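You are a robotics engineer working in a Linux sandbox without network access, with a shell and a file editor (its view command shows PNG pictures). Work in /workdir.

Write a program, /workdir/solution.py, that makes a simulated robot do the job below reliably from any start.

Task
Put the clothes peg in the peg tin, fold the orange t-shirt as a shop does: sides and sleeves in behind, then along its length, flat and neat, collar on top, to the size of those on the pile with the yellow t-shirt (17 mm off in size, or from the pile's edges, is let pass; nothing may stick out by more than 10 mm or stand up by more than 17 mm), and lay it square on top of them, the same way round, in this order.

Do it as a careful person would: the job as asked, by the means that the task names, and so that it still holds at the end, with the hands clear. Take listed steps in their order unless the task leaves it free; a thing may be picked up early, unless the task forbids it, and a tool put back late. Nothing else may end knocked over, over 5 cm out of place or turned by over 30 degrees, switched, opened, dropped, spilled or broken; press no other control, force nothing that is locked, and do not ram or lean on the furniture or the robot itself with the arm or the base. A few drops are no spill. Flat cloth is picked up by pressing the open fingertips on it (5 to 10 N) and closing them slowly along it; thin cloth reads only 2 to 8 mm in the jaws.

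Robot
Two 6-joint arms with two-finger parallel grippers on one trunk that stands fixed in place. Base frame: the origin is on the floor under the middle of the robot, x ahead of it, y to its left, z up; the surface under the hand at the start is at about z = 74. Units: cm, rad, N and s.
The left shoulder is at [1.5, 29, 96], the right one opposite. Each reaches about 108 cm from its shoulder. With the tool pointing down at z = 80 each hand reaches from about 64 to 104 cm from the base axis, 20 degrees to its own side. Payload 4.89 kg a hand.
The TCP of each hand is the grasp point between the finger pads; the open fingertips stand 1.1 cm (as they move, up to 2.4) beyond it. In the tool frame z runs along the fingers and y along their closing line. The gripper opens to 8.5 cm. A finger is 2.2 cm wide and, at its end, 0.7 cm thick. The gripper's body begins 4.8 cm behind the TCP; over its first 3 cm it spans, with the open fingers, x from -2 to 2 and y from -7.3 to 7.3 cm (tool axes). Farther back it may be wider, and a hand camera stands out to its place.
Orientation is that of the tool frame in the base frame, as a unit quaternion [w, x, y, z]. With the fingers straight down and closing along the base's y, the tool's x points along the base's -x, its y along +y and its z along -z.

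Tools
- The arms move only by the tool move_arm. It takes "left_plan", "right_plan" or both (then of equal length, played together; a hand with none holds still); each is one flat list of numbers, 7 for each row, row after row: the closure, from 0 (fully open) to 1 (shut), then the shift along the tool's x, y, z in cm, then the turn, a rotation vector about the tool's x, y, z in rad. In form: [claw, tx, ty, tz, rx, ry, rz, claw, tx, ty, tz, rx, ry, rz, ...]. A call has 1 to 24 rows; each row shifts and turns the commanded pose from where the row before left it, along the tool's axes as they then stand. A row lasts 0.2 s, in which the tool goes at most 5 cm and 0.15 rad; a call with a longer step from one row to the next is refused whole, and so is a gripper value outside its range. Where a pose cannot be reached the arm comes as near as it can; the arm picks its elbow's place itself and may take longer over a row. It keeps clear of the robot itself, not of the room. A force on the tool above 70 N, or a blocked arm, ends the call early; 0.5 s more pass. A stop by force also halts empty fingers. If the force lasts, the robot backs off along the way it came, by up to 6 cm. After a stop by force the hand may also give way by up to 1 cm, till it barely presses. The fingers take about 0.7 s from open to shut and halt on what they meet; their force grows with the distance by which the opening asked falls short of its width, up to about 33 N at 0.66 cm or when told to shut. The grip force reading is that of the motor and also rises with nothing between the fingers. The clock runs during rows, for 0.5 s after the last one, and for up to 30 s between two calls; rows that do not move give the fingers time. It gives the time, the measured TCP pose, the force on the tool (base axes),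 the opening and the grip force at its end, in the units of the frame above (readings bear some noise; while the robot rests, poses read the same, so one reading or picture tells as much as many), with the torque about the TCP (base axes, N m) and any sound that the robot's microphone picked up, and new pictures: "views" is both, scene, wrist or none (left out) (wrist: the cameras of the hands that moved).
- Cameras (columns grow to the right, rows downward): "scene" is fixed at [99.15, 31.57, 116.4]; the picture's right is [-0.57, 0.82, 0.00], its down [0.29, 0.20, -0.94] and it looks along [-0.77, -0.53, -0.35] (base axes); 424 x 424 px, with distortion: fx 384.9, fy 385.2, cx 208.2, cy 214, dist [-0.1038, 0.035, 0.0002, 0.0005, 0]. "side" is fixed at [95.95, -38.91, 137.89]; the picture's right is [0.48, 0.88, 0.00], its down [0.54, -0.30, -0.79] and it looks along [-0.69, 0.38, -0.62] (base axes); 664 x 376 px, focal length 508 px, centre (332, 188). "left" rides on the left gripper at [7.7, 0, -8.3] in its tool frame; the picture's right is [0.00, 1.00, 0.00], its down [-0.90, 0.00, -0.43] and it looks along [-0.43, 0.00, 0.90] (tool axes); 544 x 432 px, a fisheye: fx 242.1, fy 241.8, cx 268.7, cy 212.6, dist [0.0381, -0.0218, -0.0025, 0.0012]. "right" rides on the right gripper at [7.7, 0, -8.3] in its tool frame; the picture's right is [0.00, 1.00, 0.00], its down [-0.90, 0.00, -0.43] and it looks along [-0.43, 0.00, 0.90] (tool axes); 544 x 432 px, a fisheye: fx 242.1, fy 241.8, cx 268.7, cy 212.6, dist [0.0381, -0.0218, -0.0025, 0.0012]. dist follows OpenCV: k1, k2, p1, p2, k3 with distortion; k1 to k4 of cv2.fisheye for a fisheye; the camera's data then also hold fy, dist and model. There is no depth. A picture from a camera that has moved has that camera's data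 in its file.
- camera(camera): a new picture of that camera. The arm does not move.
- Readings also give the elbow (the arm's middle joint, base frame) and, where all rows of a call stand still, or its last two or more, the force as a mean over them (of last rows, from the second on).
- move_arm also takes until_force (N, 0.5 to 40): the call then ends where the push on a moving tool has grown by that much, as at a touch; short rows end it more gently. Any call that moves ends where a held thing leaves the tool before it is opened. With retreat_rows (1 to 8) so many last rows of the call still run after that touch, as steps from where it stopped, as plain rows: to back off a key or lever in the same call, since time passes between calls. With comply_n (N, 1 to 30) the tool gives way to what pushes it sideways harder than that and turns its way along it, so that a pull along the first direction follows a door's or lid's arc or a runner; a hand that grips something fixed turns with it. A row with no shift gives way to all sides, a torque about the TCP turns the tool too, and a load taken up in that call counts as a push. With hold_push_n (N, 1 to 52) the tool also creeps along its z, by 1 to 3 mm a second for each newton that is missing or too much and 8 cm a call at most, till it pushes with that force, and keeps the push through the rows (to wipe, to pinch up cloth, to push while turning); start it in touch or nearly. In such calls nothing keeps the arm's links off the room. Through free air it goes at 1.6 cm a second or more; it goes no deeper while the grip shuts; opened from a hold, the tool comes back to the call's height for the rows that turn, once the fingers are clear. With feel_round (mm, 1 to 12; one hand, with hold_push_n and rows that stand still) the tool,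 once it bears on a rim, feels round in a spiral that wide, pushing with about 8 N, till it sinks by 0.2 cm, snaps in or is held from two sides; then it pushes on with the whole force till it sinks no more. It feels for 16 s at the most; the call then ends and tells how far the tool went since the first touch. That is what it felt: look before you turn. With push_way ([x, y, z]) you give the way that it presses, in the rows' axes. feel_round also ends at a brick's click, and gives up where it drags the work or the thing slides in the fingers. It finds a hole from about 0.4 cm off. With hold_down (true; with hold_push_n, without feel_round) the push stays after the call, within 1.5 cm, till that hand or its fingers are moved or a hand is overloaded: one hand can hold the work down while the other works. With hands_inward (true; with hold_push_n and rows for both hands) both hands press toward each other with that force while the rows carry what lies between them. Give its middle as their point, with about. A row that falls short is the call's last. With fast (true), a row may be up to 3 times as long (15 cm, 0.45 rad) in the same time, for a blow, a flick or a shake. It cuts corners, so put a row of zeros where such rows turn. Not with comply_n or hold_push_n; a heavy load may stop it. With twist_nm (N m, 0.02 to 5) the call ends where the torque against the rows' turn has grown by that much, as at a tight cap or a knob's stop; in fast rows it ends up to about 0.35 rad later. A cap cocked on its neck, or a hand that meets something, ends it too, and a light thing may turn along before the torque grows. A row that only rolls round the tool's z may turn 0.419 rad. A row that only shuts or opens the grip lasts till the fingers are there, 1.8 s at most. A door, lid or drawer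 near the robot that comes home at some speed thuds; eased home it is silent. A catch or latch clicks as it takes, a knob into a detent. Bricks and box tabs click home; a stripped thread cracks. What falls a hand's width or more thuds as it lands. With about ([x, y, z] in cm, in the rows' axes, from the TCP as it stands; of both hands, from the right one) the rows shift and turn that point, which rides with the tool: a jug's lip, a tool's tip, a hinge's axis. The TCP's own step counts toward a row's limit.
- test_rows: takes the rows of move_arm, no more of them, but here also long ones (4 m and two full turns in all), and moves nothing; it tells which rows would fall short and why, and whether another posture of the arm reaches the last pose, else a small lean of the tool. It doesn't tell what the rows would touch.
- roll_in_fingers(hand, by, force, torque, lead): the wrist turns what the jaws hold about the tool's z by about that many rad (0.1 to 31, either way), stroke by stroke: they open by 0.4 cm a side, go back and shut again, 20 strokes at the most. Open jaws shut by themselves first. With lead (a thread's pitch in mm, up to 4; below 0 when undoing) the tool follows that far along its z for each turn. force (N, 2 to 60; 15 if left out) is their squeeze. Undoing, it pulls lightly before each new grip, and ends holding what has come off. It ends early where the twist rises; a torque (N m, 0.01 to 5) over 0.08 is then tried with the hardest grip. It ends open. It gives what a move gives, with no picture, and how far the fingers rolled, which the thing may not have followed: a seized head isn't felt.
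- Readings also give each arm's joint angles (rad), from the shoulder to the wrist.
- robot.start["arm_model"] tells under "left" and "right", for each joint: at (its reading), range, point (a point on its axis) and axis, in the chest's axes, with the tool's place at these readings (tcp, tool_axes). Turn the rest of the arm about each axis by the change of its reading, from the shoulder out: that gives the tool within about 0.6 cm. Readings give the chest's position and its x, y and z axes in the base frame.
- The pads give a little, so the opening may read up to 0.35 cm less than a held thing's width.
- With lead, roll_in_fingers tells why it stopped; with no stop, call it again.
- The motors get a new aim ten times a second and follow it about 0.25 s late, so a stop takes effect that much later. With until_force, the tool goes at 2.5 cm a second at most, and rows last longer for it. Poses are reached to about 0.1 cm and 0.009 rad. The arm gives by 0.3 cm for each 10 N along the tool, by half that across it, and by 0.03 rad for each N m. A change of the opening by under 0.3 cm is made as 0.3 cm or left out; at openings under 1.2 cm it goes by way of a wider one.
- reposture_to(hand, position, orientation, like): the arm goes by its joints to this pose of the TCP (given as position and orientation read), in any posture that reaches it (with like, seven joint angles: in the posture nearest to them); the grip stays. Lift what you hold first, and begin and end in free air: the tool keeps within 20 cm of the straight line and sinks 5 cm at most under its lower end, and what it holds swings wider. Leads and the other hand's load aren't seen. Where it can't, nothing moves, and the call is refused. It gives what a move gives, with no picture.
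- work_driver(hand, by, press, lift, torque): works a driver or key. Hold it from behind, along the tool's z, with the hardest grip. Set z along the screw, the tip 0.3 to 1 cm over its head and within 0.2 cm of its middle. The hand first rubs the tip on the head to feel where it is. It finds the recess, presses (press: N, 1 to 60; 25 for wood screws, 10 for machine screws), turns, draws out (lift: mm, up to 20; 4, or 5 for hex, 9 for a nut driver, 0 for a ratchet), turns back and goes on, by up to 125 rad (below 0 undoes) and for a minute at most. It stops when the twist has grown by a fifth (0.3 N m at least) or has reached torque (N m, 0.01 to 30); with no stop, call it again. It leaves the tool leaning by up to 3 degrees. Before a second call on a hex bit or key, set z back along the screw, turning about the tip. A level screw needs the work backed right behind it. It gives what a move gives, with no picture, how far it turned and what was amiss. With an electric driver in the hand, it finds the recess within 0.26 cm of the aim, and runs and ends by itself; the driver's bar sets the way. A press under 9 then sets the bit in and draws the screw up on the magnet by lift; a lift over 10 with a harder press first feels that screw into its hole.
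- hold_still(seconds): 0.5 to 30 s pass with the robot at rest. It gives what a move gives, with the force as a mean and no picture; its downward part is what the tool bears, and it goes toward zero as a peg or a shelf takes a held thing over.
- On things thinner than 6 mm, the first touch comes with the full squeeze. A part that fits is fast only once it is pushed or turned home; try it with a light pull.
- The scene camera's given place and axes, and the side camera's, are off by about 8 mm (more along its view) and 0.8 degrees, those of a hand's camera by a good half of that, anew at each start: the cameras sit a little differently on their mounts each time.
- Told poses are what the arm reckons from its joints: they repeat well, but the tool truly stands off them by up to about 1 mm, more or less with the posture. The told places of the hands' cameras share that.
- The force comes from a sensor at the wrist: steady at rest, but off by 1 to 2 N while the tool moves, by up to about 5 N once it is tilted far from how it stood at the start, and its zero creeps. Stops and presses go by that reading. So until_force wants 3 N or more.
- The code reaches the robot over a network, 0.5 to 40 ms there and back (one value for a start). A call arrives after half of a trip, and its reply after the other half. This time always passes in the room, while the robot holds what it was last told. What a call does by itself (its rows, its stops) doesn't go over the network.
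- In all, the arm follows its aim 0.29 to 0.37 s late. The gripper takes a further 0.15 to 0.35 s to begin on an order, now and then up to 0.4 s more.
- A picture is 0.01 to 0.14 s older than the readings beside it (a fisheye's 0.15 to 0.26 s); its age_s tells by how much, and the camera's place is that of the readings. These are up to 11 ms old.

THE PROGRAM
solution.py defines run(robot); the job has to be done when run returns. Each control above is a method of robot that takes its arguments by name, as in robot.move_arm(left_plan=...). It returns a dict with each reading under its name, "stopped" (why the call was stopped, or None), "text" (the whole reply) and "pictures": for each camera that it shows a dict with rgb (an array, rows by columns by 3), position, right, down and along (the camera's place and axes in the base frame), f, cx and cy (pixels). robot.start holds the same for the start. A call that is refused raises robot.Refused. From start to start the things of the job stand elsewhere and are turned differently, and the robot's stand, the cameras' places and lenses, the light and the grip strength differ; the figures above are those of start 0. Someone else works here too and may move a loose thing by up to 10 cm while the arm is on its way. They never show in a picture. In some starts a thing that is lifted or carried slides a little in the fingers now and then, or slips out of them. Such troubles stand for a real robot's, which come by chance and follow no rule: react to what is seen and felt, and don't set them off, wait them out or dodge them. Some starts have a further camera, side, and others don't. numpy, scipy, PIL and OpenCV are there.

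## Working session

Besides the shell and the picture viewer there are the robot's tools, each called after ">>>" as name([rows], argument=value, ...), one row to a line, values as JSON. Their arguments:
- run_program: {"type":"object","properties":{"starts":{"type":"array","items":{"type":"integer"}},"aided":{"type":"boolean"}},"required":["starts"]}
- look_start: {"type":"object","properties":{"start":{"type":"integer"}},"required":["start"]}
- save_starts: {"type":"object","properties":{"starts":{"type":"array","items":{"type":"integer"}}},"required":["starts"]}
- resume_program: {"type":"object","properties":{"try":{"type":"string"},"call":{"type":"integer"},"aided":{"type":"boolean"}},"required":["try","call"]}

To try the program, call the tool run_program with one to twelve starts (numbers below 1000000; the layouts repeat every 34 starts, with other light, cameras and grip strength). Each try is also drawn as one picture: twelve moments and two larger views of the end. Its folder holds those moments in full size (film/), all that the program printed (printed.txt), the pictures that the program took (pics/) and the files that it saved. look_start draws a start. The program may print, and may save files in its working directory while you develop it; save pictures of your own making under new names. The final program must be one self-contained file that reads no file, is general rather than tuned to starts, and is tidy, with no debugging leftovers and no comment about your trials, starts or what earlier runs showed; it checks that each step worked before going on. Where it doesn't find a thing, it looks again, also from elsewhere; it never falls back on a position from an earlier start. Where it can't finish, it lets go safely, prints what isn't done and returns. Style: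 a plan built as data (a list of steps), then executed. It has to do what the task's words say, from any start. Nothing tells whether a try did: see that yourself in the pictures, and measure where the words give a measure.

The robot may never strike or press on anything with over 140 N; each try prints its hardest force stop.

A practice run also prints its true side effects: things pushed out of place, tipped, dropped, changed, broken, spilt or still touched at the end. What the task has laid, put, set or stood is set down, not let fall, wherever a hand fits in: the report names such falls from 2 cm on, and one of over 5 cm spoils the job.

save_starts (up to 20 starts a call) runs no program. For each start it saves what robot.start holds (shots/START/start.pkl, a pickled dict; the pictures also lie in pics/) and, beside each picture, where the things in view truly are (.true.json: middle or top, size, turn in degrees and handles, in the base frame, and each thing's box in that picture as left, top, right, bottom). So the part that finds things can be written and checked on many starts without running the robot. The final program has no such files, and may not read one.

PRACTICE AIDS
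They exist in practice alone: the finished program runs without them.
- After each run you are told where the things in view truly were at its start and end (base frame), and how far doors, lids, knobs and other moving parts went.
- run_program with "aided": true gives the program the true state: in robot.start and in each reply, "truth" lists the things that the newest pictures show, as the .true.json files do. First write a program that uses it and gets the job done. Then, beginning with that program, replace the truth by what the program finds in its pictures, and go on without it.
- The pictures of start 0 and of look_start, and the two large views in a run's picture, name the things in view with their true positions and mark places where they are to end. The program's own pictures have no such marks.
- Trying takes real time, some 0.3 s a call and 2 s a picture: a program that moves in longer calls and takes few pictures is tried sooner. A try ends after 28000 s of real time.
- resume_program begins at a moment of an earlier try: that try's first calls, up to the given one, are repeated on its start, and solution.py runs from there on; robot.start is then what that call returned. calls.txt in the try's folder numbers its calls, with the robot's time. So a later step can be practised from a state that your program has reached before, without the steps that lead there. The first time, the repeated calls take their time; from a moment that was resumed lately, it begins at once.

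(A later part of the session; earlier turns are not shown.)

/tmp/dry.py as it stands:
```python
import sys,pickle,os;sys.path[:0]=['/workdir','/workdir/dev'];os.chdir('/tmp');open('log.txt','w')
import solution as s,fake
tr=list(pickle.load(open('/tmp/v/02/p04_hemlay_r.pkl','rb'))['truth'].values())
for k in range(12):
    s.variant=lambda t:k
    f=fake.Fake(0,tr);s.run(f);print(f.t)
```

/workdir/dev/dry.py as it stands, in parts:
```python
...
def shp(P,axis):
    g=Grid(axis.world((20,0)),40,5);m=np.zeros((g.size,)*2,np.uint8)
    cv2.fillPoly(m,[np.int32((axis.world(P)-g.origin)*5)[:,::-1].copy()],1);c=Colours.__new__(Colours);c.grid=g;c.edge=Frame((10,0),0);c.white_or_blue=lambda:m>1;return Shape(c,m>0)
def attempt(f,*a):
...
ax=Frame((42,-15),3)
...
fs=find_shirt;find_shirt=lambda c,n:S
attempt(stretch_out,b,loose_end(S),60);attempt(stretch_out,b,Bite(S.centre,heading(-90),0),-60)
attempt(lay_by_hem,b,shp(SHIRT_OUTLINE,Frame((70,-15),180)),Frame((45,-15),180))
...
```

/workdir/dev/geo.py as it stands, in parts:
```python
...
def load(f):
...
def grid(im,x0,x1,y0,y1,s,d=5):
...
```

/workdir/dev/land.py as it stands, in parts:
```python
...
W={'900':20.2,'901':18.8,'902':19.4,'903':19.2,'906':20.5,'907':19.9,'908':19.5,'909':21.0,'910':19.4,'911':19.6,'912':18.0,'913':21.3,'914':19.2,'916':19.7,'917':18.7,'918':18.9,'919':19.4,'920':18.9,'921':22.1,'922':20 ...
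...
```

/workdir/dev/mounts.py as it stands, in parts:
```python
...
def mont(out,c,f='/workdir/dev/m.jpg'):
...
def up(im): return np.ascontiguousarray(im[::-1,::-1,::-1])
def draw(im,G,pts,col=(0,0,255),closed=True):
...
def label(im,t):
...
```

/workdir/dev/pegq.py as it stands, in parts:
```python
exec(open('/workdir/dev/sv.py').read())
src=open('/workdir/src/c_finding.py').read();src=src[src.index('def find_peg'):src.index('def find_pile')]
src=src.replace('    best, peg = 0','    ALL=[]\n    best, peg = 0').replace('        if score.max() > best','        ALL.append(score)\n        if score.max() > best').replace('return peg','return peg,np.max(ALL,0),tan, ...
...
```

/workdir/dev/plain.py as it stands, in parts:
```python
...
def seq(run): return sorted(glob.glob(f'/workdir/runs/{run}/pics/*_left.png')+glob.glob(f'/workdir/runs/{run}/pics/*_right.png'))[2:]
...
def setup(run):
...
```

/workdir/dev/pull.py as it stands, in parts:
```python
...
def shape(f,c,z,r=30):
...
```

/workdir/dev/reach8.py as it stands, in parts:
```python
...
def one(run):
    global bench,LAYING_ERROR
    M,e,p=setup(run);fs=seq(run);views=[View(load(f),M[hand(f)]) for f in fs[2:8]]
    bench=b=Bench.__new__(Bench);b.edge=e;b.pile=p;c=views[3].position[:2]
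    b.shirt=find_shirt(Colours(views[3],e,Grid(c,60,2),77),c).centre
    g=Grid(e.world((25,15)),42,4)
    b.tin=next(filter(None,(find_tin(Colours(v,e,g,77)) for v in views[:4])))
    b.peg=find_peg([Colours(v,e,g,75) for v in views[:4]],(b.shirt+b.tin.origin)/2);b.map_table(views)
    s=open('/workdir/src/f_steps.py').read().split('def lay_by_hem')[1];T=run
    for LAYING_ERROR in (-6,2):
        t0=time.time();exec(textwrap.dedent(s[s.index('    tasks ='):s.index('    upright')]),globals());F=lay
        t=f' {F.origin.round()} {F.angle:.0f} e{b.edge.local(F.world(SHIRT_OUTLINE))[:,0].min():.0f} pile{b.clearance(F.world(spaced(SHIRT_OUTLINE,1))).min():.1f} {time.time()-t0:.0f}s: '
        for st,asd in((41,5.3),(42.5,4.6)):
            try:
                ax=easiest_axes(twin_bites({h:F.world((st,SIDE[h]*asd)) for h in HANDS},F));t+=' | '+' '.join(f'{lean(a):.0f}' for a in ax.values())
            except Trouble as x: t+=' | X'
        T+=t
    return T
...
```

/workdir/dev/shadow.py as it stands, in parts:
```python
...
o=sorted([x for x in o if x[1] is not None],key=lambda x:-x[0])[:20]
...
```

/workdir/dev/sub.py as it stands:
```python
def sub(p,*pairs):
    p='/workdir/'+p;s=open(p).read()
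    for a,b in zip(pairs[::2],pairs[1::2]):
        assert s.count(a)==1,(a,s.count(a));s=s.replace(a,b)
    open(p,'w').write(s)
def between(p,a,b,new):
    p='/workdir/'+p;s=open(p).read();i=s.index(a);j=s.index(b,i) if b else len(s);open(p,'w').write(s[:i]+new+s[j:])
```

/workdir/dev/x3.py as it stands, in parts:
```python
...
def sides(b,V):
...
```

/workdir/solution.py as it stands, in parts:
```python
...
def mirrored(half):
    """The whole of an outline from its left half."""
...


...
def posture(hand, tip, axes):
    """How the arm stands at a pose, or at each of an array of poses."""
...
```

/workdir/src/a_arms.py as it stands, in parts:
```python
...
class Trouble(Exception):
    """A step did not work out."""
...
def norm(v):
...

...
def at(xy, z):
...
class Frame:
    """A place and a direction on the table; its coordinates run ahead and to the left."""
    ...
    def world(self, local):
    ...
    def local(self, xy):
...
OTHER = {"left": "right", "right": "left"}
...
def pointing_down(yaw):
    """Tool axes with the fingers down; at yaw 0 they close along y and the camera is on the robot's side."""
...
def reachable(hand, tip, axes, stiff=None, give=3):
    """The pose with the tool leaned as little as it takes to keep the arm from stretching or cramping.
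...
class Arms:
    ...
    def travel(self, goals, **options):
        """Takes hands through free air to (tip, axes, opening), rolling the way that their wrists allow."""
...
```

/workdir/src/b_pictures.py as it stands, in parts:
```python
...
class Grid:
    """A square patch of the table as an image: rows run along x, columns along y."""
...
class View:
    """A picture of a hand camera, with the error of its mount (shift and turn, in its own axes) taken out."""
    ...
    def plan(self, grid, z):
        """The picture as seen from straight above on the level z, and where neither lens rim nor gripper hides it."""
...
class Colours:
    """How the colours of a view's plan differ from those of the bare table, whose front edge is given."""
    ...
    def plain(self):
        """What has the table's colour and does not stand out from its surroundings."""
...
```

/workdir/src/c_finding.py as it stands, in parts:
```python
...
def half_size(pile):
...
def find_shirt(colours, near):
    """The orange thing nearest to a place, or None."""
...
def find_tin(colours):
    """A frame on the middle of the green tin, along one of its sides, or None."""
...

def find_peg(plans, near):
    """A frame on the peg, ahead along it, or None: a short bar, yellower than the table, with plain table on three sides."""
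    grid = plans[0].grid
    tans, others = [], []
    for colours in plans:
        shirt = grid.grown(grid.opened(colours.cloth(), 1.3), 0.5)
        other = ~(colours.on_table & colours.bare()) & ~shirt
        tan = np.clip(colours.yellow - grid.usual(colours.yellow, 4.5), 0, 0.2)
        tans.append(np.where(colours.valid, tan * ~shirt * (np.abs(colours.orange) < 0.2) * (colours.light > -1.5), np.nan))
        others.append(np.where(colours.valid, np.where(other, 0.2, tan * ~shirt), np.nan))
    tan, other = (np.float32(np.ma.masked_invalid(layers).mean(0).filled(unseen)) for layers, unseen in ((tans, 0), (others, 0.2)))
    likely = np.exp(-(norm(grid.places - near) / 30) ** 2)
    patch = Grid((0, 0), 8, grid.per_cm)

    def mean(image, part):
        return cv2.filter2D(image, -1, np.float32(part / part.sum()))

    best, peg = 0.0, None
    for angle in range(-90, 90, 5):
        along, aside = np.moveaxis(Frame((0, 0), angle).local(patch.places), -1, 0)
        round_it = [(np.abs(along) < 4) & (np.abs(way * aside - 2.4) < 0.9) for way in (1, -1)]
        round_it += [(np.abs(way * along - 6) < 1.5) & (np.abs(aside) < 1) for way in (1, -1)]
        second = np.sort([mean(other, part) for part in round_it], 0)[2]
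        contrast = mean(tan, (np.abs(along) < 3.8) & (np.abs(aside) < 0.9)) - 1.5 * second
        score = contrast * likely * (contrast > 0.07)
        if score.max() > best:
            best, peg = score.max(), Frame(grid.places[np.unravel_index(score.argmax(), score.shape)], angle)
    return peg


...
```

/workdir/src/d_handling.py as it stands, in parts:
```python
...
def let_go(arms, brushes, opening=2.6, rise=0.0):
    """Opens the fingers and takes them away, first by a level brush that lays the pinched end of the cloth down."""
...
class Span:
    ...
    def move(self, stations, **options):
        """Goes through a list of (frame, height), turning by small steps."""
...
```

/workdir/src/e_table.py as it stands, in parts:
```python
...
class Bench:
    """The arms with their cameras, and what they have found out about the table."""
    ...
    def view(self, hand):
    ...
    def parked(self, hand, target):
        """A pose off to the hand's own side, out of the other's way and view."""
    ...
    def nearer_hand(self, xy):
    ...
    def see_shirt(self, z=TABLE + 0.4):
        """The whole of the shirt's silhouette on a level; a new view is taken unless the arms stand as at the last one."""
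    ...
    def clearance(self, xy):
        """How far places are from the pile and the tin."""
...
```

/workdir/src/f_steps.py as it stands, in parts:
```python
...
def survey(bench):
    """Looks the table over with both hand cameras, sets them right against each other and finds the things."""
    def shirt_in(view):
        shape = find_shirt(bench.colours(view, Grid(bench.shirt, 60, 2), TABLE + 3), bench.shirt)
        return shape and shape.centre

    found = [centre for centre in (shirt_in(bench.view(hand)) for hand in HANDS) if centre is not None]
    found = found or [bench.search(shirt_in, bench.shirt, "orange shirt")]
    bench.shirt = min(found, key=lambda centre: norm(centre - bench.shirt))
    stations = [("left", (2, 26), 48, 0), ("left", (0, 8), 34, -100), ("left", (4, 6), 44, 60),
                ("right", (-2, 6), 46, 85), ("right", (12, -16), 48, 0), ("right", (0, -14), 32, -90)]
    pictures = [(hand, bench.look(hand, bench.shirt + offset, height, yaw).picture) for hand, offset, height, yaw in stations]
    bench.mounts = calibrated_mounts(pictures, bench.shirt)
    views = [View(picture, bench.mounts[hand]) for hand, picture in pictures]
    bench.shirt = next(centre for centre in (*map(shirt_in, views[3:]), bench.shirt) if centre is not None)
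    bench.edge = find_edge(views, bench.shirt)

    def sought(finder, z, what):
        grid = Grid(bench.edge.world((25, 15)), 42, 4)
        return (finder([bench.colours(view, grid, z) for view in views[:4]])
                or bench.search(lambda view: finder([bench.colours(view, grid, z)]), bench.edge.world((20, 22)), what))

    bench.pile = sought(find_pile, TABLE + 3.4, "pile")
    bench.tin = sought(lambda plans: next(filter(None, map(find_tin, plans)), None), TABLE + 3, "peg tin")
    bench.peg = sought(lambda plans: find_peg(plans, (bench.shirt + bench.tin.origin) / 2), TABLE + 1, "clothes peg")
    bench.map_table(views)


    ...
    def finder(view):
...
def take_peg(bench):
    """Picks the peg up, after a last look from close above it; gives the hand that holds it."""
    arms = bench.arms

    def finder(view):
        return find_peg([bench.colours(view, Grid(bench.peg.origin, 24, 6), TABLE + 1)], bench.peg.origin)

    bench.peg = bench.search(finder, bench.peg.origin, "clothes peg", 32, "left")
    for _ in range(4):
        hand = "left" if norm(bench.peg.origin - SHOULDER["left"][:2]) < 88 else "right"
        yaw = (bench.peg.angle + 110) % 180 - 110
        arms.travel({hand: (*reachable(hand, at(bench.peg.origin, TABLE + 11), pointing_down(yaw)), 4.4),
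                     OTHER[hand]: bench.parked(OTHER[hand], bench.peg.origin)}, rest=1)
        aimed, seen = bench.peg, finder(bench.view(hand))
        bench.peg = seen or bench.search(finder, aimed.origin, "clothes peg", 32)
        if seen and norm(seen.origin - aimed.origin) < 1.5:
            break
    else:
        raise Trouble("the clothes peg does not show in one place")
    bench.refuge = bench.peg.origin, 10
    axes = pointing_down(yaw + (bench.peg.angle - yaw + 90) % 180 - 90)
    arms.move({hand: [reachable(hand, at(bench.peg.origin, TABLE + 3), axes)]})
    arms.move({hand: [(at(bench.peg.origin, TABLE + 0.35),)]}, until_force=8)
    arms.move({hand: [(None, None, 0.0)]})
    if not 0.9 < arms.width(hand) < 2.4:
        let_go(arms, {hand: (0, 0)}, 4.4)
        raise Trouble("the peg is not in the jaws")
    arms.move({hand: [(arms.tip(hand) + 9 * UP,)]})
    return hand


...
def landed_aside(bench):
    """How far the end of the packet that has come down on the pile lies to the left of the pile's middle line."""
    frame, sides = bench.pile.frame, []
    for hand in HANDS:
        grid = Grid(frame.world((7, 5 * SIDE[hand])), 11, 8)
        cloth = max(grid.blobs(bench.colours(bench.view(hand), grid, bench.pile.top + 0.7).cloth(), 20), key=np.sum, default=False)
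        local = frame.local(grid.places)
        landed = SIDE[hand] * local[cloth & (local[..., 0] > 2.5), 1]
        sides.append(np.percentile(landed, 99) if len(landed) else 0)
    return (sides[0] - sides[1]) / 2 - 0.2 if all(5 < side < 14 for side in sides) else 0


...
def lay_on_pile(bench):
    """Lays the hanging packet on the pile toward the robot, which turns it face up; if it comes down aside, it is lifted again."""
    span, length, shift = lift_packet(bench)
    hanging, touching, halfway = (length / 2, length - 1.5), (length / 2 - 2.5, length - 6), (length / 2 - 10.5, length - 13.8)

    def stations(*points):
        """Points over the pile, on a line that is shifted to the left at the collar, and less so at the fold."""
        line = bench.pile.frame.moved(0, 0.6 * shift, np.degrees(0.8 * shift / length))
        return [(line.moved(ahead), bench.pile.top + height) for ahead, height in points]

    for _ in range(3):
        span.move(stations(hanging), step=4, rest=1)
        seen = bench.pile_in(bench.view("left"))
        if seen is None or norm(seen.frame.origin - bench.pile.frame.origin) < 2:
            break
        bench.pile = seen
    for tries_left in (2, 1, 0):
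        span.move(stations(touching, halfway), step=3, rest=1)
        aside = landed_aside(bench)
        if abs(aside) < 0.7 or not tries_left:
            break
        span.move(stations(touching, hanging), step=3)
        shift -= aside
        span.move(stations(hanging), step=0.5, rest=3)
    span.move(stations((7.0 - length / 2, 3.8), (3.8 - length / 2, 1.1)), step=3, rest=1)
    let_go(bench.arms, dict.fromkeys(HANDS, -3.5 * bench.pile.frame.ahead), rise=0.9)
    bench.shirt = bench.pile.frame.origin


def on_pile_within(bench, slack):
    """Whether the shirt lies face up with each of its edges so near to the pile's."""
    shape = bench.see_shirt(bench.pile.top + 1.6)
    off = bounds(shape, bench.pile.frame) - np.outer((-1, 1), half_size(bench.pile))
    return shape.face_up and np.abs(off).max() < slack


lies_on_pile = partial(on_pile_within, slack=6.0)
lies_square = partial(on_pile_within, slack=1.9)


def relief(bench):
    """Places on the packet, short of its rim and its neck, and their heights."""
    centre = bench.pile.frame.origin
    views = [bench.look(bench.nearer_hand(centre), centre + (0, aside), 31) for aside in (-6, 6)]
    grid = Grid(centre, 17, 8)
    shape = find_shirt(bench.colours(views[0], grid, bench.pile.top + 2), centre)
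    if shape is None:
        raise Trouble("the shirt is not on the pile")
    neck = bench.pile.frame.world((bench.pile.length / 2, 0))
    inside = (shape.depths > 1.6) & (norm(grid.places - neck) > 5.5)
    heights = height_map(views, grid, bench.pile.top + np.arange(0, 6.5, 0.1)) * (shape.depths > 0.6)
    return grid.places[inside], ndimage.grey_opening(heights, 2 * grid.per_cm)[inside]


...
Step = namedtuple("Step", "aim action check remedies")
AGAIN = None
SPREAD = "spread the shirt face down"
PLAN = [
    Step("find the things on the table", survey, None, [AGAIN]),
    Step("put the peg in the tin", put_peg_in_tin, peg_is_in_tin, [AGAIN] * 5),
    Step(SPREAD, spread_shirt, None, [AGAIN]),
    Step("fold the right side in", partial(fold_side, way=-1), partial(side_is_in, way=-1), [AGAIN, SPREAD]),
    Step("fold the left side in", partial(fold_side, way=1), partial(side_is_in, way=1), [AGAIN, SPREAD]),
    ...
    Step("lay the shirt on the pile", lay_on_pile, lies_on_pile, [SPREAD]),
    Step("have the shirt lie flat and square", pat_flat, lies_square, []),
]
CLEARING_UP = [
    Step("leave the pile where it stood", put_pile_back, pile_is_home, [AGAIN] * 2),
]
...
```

View /workdir/dev/m.jpg

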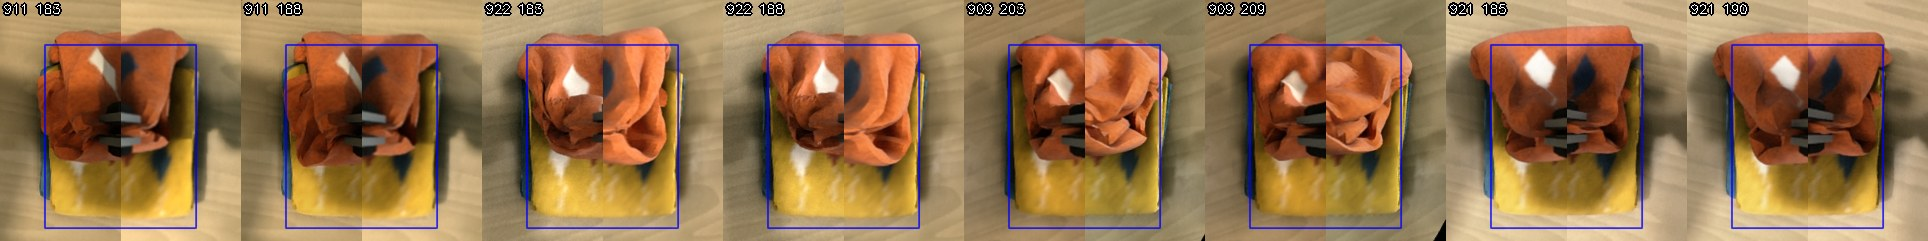

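View /workdir/dev/h.jpg

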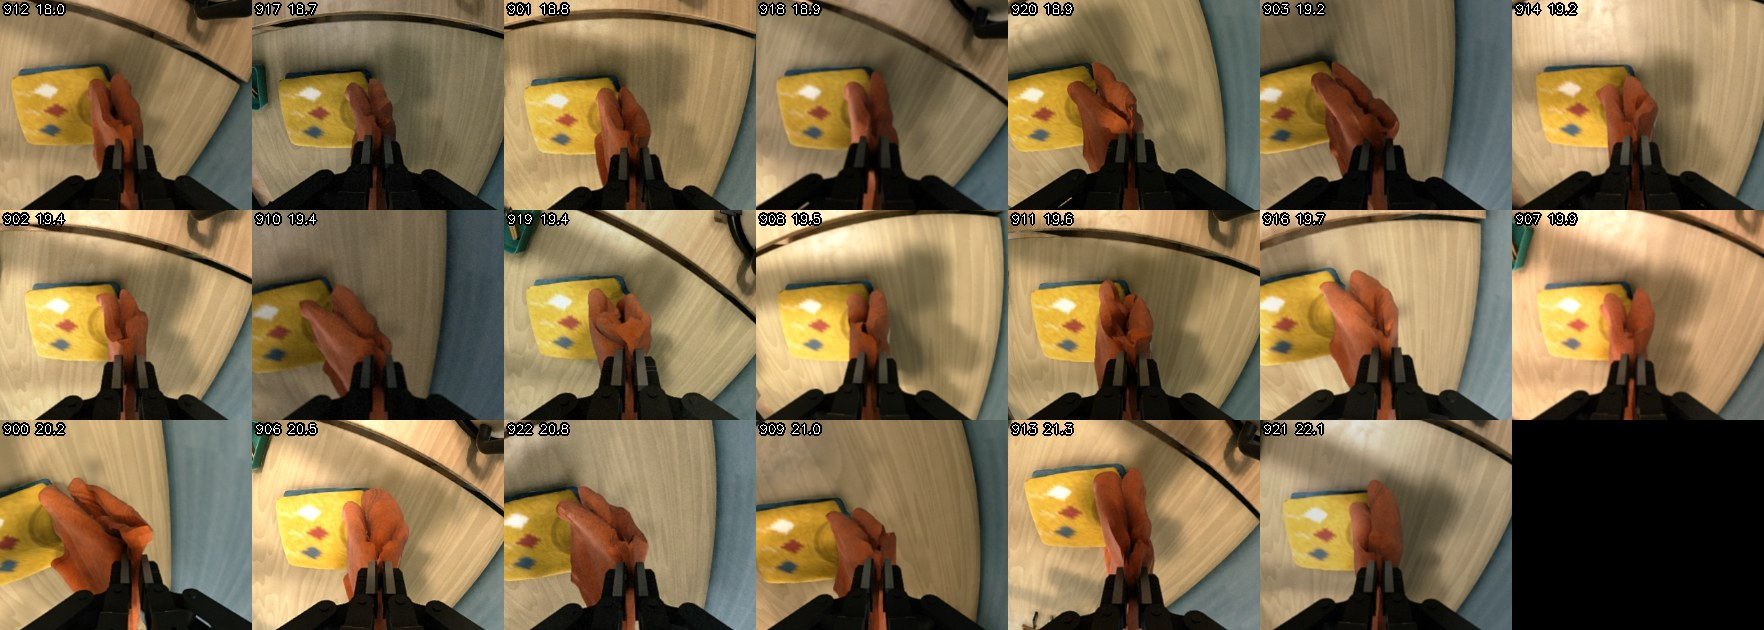

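```bash
cd /workdir; rm -rf dev/src_058; cp -r src dev/src_058; python - <<'E'
exec(open('dev/sub.py').read())
sub('src/f_steps.py',
'(sides[0] - sides[1]) / 2 - 0.2 if','(sides[0] - sides[1]) / 2 - 0.3 if',
'''    for tries_left in (2, 1, 0):
''','''    for tries_left in (2, 1, 0):   # each landing loosens the folds a little
''',
'if abs(aside) < 0.7 or','if abs(aside) < 1.2 or',
'if it comes down aside, it is lifted again','if it comes down far aside, it is lifted again',
'''    """Whether the shirt lies face up with each of its edges so near to the pile's."""''',
'''    """Whether the shirt lies face up with its size and each of its edges so near to the pile's."""''',
'''    return shape.face_up and np.abs(off).max() < slack
''','''    return shape.face_up and np.abs([*off, off[1] - off[0]]).max() < slack
''',
'slack=6.0)','slack=7.0)','slack=1.9)','slack=1.7)',
'''def relief(bench):''','''def overhangs(bench):
    """For the sides of the packet that stand out over the pile, spots along them, in the pile's frame."""
    half = half_size(bench.pile)[1]
    outline = bench.pile.frame.local(bench.see_shirt(bench.pile.top + 1.6).outline)
    beyond = {way: way * outline[:, 1] - half for way in (1, -1)}
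    too_wide = beyond[1].max() + beyond[-1].max() > 1.3
    spots = []
    for way, out in beyond.items():
        if out.max() > (0.7 if too_wide else 1.0):
            first, last = np.percentile(outline[out > out.max() / 2, 0], (0, 100))
            stations = np.linspace(first, last, 2 * max(1, round((last - first) / 4.5)) + 1)[1::2]
            spots += [(station, way * (half + out.max())) for station in stations]
    return spots


def push_sides_in(bench):
    """Nudges what overhangs the pile's sides in with the fingertips, which rise over the pile's rim as they get to it."""
    arms, pile = bench.arms, bench.pile
    half, axes = half_size(pile)[1], pointing_down(pile.frame.angle - 90)
    for depth in (0.0, 0.7):
        for station, aside in overhangs(bench):
            way, outside = np.sign(aside), abs(aside) + 2.8
            hand = bench.nearer_hand(pile.frame.world((station, aside)))

            def poses(*points):
                return [reachable(hand, at(pile.frame.world((station, way * out)), pile.top + height), axes) for out, height in points]

            arms.travel({hand: (*poses((outside, 8))[0], 2.0), OTHER[hand]: bench.parked(OTHER[hand], pile.frame.origin)})
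            arms.move({hand: poses((outside, 0.1), (half + 1.4, 0.1), (half + 0.6, 0.8), (half - 0.2 - depth, 0.9))}, until_force=8)
            arms.move({hand: poses((half + 2.5, 1.2), (half + 3, 8))}, step=2)


def relief(bench):''',
'''SPREAD = "spread the shirt face down"
''','''SPREAD, TUCK = "spread the shirt face down", "push in what overhangs the pile"
''',
'''    Step("have the shirt lie flat and square", pat_flat, lies_square, []),
''','''    Step(TUCK, push_sides_in, None, [AGAIN]),
    Step("have the shirt lie flat and square", pat_flat, lies_square, [TUCK]),
''',
'''find_peg(plans, (bench.shirt + bench.tin.origin) / 2)''','''find_peg(plans, (bench.shirt + bench.tin.origin) / 2, bench.clearance)''',
'''TABLE + 1)], bench.peg.origin)''','''TABLE + 1)], bench.peg.origin, bench.clearance)''',
'''    for _ in range(4):
        hand = "left" if norm(bench.peg''','''    for misses in range(5):
        hand = "left" if norm(bench.peg''',
'''        aimed, seen = bench.peg, finder(bench.view(hand))
''','''        aimed, seen = bench.peg, finder(bench.view(hand))
        if seen is None and misses > 1:   # glare can hide it from straight above
            break
''')
sub('src/c_finding.py','''def find_peg(plans, near):
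    """A frame on the peg, ahead along it, or None: a short bar, yellower than the table, with plain table on three sides."""
''','''def find_peg(plans, near, clearance):
    """A frame on the peg, ahead along it, or None: a short bar, yellower than the table, with plain table on three sides.

    It is sought where the clearance from other things, whose shadows can look like it, leaves room for a finger."""
''','''    likely = np.exp(-(norm(grid.places - near) / 30) ** 2)
''','''    likely = np.exp(-(norm(grid.places - near) / 30) ** 2) * (clearance(grid.places) > 2.5)
''')
E
cat > dev/peg10.py <<'E'
exec(open('/workdir/dev/plain.py').read().split("def one")[0])
def one(run):
    M,e,p=setup(run);fs=seq(run);V=lambda f,w=8.5:View(load(f),M[hand(f)],w);views=[V(f) for f in fs[2:8]]
    b=Bench.__new__(Bench);b.edge=e;b.pile=p;c=views[3].position[:2]
    b.shirt=find_shirt(Colours(views[3],e,Grid(c,60,2),77),c).centre;g=Grid(e.world((25,15)),42,4)
    b.tin=next(filter(None,(find_tin(Colours(v,e,g,77)) for v in views[:4])));t=run
    S=lambda F:F and (F.origin.round(1),F.angle,round(float(b.clearance(F.origin)),1))
    for cl in (lambda x:x[...,0]*0+9,b.clearance):
        t+=f' {S(find_peg([Colours(v,e,g,75) for v in views[:4]],(b.shirt+b.tin.origin)/2,cl))}'
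    if '923' in run:
        t+=f'\n search {S(find_peg([Colours(V(fs[9]),e,g,75)],(b.shirt+b.tin.origin)/2,b.clearance))}'
        for f in fs[2:20]:
            v=V(f);t+=f'\n {os.path.basename(f)} {v.position.round()} {S(find_peg([Colours(v,e,Grid((41,1),24,6),75)],np.array([41,1.]),b.clearance))}'
    return t
with Pool(2) as pool: print('\n'.join(pool.map(one,['058_start923','058_start913','058_start916','058_start912','057_start905'],1)))
E
python dev/peg10.py; tail -32 runs/058_start915/calls.txt | tr '\n' ';'
```

```text
058_start923 (array([56.9, 16.3]), 55.0, -1.0) (array([46.9, 28.8]), -25.0, 4.4)
 search (array([41.6,  1.6]), 0.0, 11.4)
 004_left.png [ 54.   6. 122.] None
 007_left.png [ 59.  -7. 108.] None
 009_left.png [ 59. -19. 118.] None
 012_right.png [ 55. -21. 119.] None
 014_right.png [ 63. -35. 121.] None
 017_right.png [ 59. -29. 105.] None
 020_left.png [ 39.  20. 102.] (array([40.7,  1.7]), 5.0, 12.3)
 022_left.png [ 53.  16. 106.] (array([41.5,  1.7]), 0.0, 11.5)
 025_left.png [41. 31. 95.] (array([40.3,  2. ]), 10.0, 12.3)
 027_left.png [43. 31. 95.] (array([40.7,  2. ]), 10.0, 12.2)
 044_left.png [ 39.  20. 102.] (array([40.7,  1.7]), 5.0, 12.3)
 046_left.png [ 45.  29. 106.] (array([40.8,  2.2]), 15.0, 12.0)
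 049_left.png [50. 31. 95.] (array([44.2,  1. ]), -65.0, 8.8)
 051_left.png [47. 30. 95.] (array([42.8,  3. ]), -55.0, 10.4)
 068_left.png [ 39.  20. 102.] (array([40.7,  1.5]), 5.0, 12.3)
 070_left.png [ 51.  29. 106.] (array([41.3,  1.8]), 5.0, 11.7)
 073_left.png [54. 27. 95.] None
 088_left.png [ 39.  20. 102.] (array([40.7,  1.5]), 5.0, 12.3)
058_start913 (array([52.5, -3.9]), -5.0, 5.2) (array([52.5, -3.9]), -5.0, 5.2)
058_start916 (array([68. , 12.3]), -10.0, 7.3) (array([68. , 12.3]), -10.0, 7.3)
058_start912 (array([50.2, -6.5]), 30.0, 13.5) (array([50.2, -6.5]), 30.0, 13.5)
057_start905 (array([45.3, -7.3]), 50.0, 10.7) (array([45.3, -7.3]), 50.0, 10.7)
233 424.3 s move_arm;234 425.6 s move_arm;235 427.1 s move_arm;236 429.4 s move_arm;237 431.9 s move_arm;238 431.9 s camera;239 434.4 s move_arm;240 435.5 s move_arm;241 441.5 s move_arm;242 443.0 s move_arm;243 445.5 s move_arm;244 445.5 s camera;245 447.2 s move_arm;246 448.7 s move_arm;247 451.0 s move_arm;248 451.9 s move_arm;249 453.4 s move_arm;250 455.7 s move_arm;251 458.3 s move_arm;252 458.3 s camera;253 460.7 s move_arm;254 461.8 s move_arm;255 467.5 s move_arm;256 469.0 s move_arm;257 471.5 s move_arm;258 471.5 s camera;259 473.2 s move_arm;260 474.7 s move_arm;261 477.0 s move_arm;262 477.9 s move_arm;263 479.5 s move_arm;264 482.2 s move_arm;
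```

View /workdir/runs/058_start915/film.png

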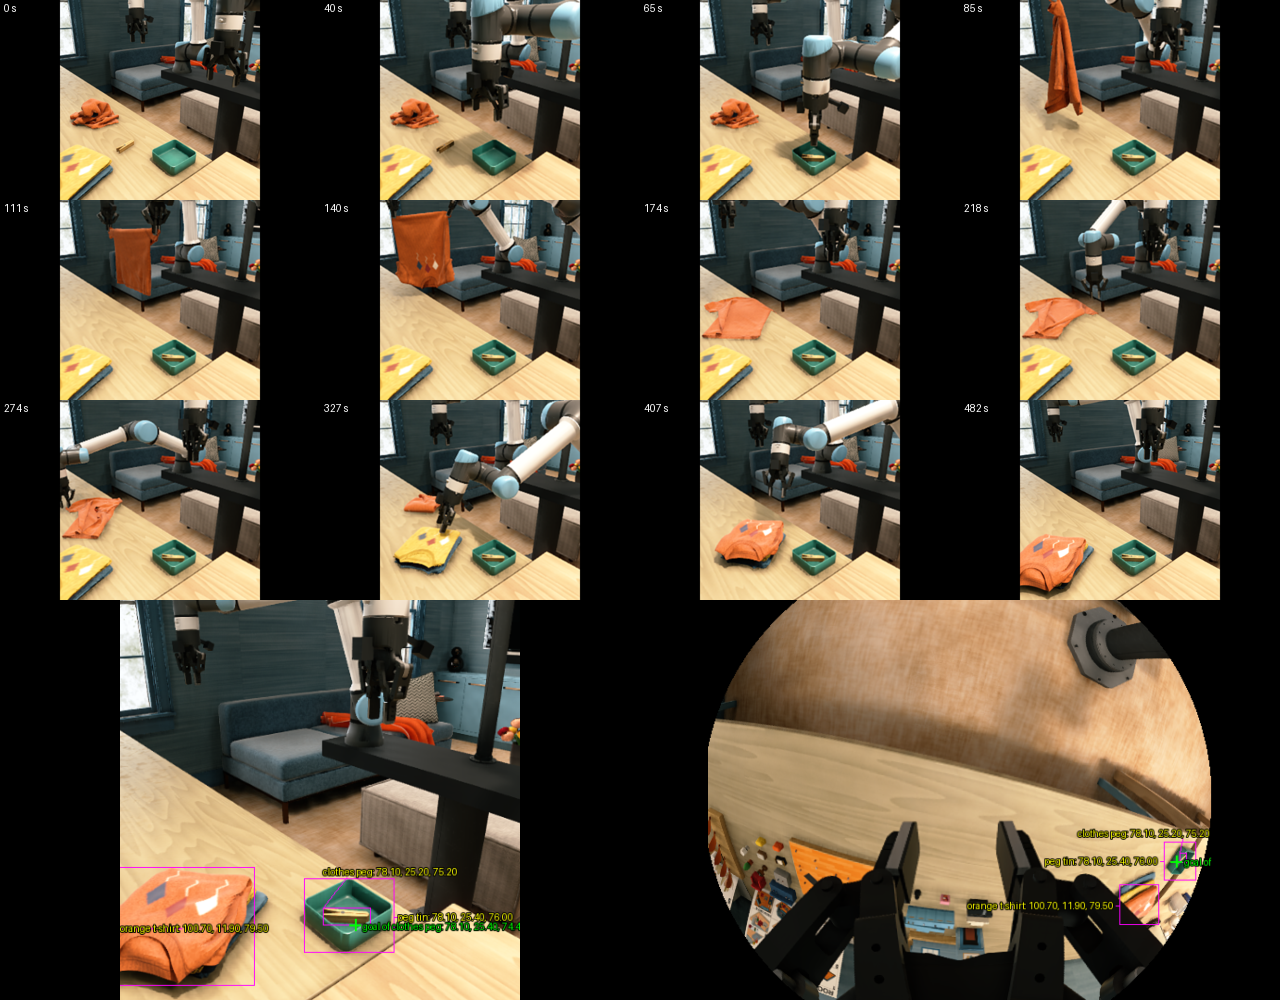

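```bash
cd /workdir; python - <<'E'
exec(open('dev/sub.py').read())
sub('src/f_steps.py','''        let_go(arms, {hand: (0, 0)}, 4.4)
        raise Trouble("the peg is not in the jaws")''','''        let_go(arms, {hand: (0, 0)}, 4.4)
        bench.peg = Frame((bench.shirt + bench.tin.origin) / 2, 0)   # it is sought afresh
        raise Trouble("the peg is not in the jaws")''')
E
python - <<'E'
exec(open('/workdir/dev/plain.py').read().split("def one")[0])
run='058_start915';M,e,p=setup(run);fs=seq(run);o=[];print(p.frame.origin,p.frame.angle)
G=Grid((97,13),26,6)
for f in fs[-16:]:
    v=View(load(f),M[hand(f)])
    if v.position[2]<112: continue
    im=v.plan(G,78.5)[0].copy();draw(im,G,p.frame.world(np.array([(1,1),(1,-1),(-1,-1),(-1,1)])*(11.45,9.45)))
    s=find_shirt(Colours(v,e,G,79.5),np.array([97,13.]))
    o.append(label(up(im),os.path.basename(f)+f' {s and s.centre.round(1)}'))
mont(o,5)
E
```

```text
[107.65  11.25] 21.642773312128725
```

View /workdir/dev/m.jpg

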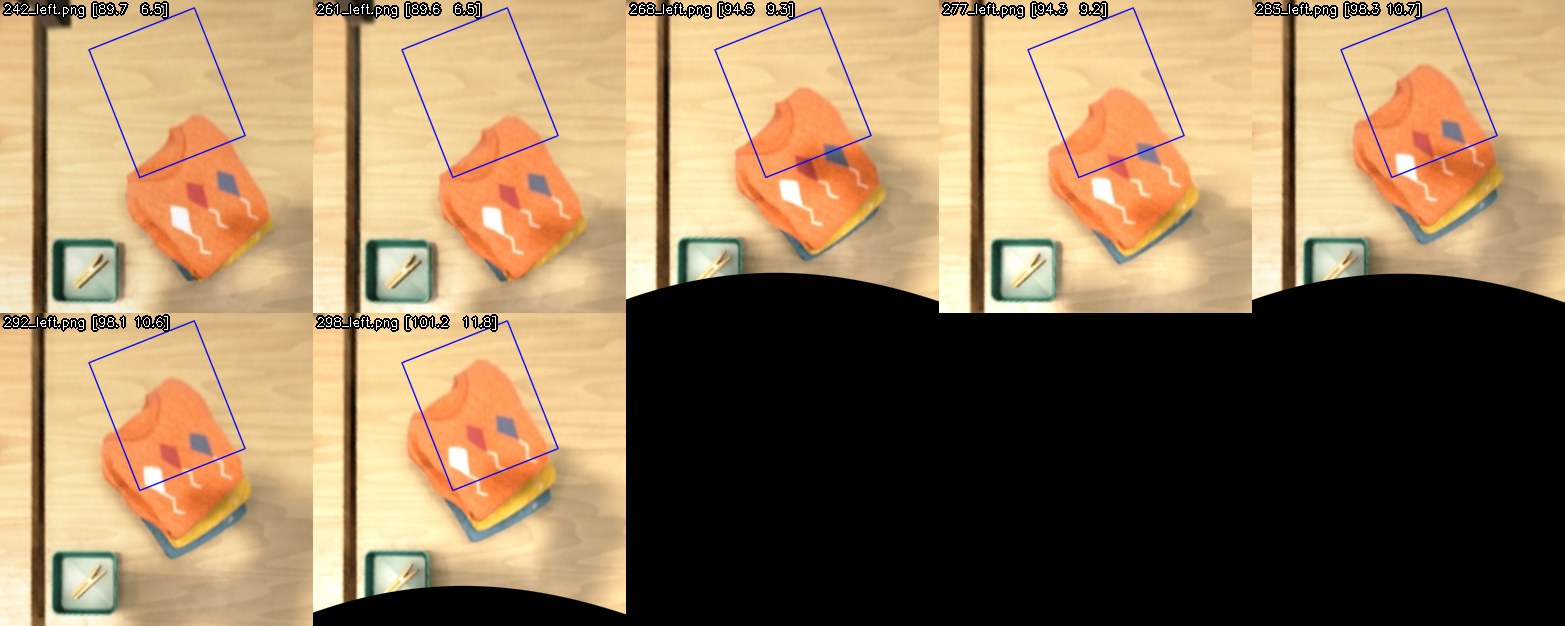

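```bash
cd /workdir; python - <<'E'
exec(open('dev/sub.py').read())
sub('src/f_steps.py','pile_is_home, [AGAIN] * 2)','pile_is_home, [AGAIN] * 4)',
'''    arms, pile = bench.arms, bench.pile
    half, axes = half_size(pile)[1], pointing_down(pile.frame.angle - 90)
    for depth in (0.0, 0.7):
        for station, aside in overhangs(bench):
            way, outside = np.sign(aside), abs(aside) + 2.8
            hand = bench.nearer_hand(pile.frame.world((station, aside)))

            def poses(*points):
                return [reachable(hand, at(pile.frame.world((station, way * out)), pile.top + height), axes) for out, height in points]

            arms.travel({hand: (*poses((outside, 8))[0], 2.0), OTHER[hand]: bench.parked(OTHER[hand], pile.frame.origin)})
            arms.move({hand: poses((outside, 0.1), (half + 1.4, 0.1), (half + 0.6, 0.8), (half - 0.2 - depth, 0.9))}, until_force=8)
            arms.move({hand: poses((half + 2.5, 1.2), (half + 3, 8))}, step=2)
''','''    for depth in (0.2, 0.9):
        for station, aside in overhangs(bench):
            nudge(bench, station, aside, depth)
''',
'''def push_sides_in(bench):
    """Nudges what overhangs the pile's sides in with the fingertips, which rise over the pile's rim as they get to it."""
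''','''def nudge(bench, station, aside, depth):
    """Pushes a spot of the packet's side in with the fingertips, which rise over the pile's rim and go so far past it."""
    arms, pile = bench.arms, bench.pile
    half, outside = half_size(pile)[1], abs(aside) + 2.8
    hand, axes = bench.nearer_hand(pile.frame.world((station, aside))), pointing_down(pile.frame.angle - 90)

    def poses(*points):
        return [reachable(hand, at(pile.frame.world((station, np.sign(aside) * out)), pile.top + z), axes) for out, z in points]

    arms.travel({hand: (*poses((outside, 8))[0], 2.0), OTHER[hand]: bench.parked(OTHER[hand], pile.frame.origin)})
    arms.move({hand: poses((outside, 2.5))})
    arms.move({hand: poses((outside, 0.1), (half + 1.4, 0.1), (half + 0.6, 0.8), (half - depth, 0.9))}, until_force=8)
    arms.move({hand: poses((half + 2.5, 1.2), (half + 3, 8))}, step=2)


def push_sides_in(bench):
    """Nudges in what overhangs the pile's sides, and once more, farther, what comes back out."""
''',
'''            first, last = np.percentile(outline[out > out.max() / 2, 0], (0, 100))
''','''            first, last = np.sort(outline[out > out.max() / 2, 0])[[0, -1]]
''')
E
cat src/*.py > solution.py; python -m py_compile solution.py
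python - <<'E' 2>&1 | cut -c1-220
s=open('/workdir/dev/dry.py').read()
exec(s[:s.index("attempt(stretch_out")])
for F_ in(Frame((60,13),28),Frame((88,18),-8),Frame((84.7,30),-20),Frame((87,0),-13),Frame((82,-2),30),Frame((58,14),0)):
    b.pile=b.pile._replace(frame=F_);b.shirt=F_.origin
    S=shp(mirrored([(11,0),(11,9),(8,11.2),(2,10),(-11,8.5)]),F_);S.face_up=True
    print(np.round(overhangs(b),1).tolist());attempt(push_sides_in,b);attempt(on_pile_within,b,7)
    for st,a in overhangs(b):
        h=b.nearer_hand(F_.world((st,a)));t,ax=reachable(h,at(F_.world((st,a)),78),pointing_down(F_.angle-90));print('  ',h,round(np.degrees(np.arccos(-ax[2,2]))),round(float(posture(h,t,ax).roll)),end='')
    print()
S=shp(mirrored([(11,0),(11,9.4),(-11,9)]),F_);S.face_up=True;print(overhangs(b),lies_square(b))
print([s.aim for s in PLAN])
E
python - <<'E'
exec(open('/workdir/dev/land.py').read().split("o=[]")[0])
for s in sorted(W,key=W.get):
    run=os.path.basename(glob.glob(f'/workdir/runs/05[78]_start{s}')[0]);M,e,p=setup(run);fs=seq(run)
    if s=='909': continue
    v=View(load(fs[-1]),M[hand(fs[-1])]);b=Bench.__new__(Bench);b.pile=p
    S=find_shirt(Colours(v,e,Grid(p.frame.origin,40,5),p.top+1.6),p.frame.origin);b.see_shirt=lambda z:S
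    print(s,W[s],lies_square(b),np.round(overhangs(b),1).tolist())
E
```

```text
survey ok None 18.2 10.8
put_peg_in_tin Traceback (most recent call last):
  File "<string>", line 17, in attempt
  File "<string>", line 51, in g
  File "/workdir/src/f_steps.py", line 89, in put_peg_in_tin
    hand = take_peg(bench)
  File "<string>", line 51, in g
  File "/workdir/src/f_steps.py", line 79, in take_peg
    raise Trouble("the peg is not in the jaws")
Trouble: the peg is not in the jaws

[[6.6, 11.2], [6.2, -11.2]]
push_sides_in ok None 61.5 0.1
on_pile_within ok True 64.6 0.0
   left 0 -59   left 0 -43
[[6.3, 11.0], [6.4, -11.4]]
push_sides_in ok None 96.6 0.1
on_pile_within ok True 100.1 0.0
   left 2 -98   left 8 -84
[[6.3, 11.1], [6.3, -11.4]]
push_sides_in ok None 132.1 0.1
on_pile_within ok True 135.6 0.0
   left 0 -116   left 0 -102
[[6.6, 11.2], [6.4, -11.5]]
push_sides_in ok None 172.4 0.1
on_pile_within ok True 175.9 0.0
   left 12 -91   right 0 -114
[[6.3, 11.1], [6.2, -11.3]]
push_sides_in ok None 207.9 0.1
on_pile_within ok True 210.2 0.0
   left 0 -47   right 6 -72
[[6.4, 11.2], [6.4, -11.2]]
push_sides_in ok None 241.8 0.1
on_pile_within ok True 245.3 0.0
   left 0 -87   left 0 -67
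[] True
['find the things on the table', 'put the peg in the tin', 'spread the shirt face down', 'fold the right side in', 'fold the left side in', 'fold the left sleeve in', 'fold the right sleeve in', 'fold the shirt along its
912 18.0 True []
917 18.7 True []
901 18.8 True []
918 18.9 True []
920 18.9 True []
903 19.2 True [[5.2, 10.6]]
914 19.2 True []
902 19.4 True []
910 19.4 True []
919 19.4 True []
908 19.5 True []
911 19.6 True []
916 19.7 True []
907 19.9 True []
900 20.2 True []
906 20.5 True [[6.5, 10.4]]
922 20.8 True [[1.4, -10.4], [6.0, -10.4]]
913 21.3 False [[2.0, 11.6], [6.5, 11.6]]
921 22.1 False [[4.7, 11.4], [2.4, -10.6], [7.2, -10.6]]
```

```bash
cd /workdir; cat src/*.py | cmp - solution.py && cp solution.py dev/final_059.py; awk 'length>135' solution.py | wc -l
```

```text
0
```

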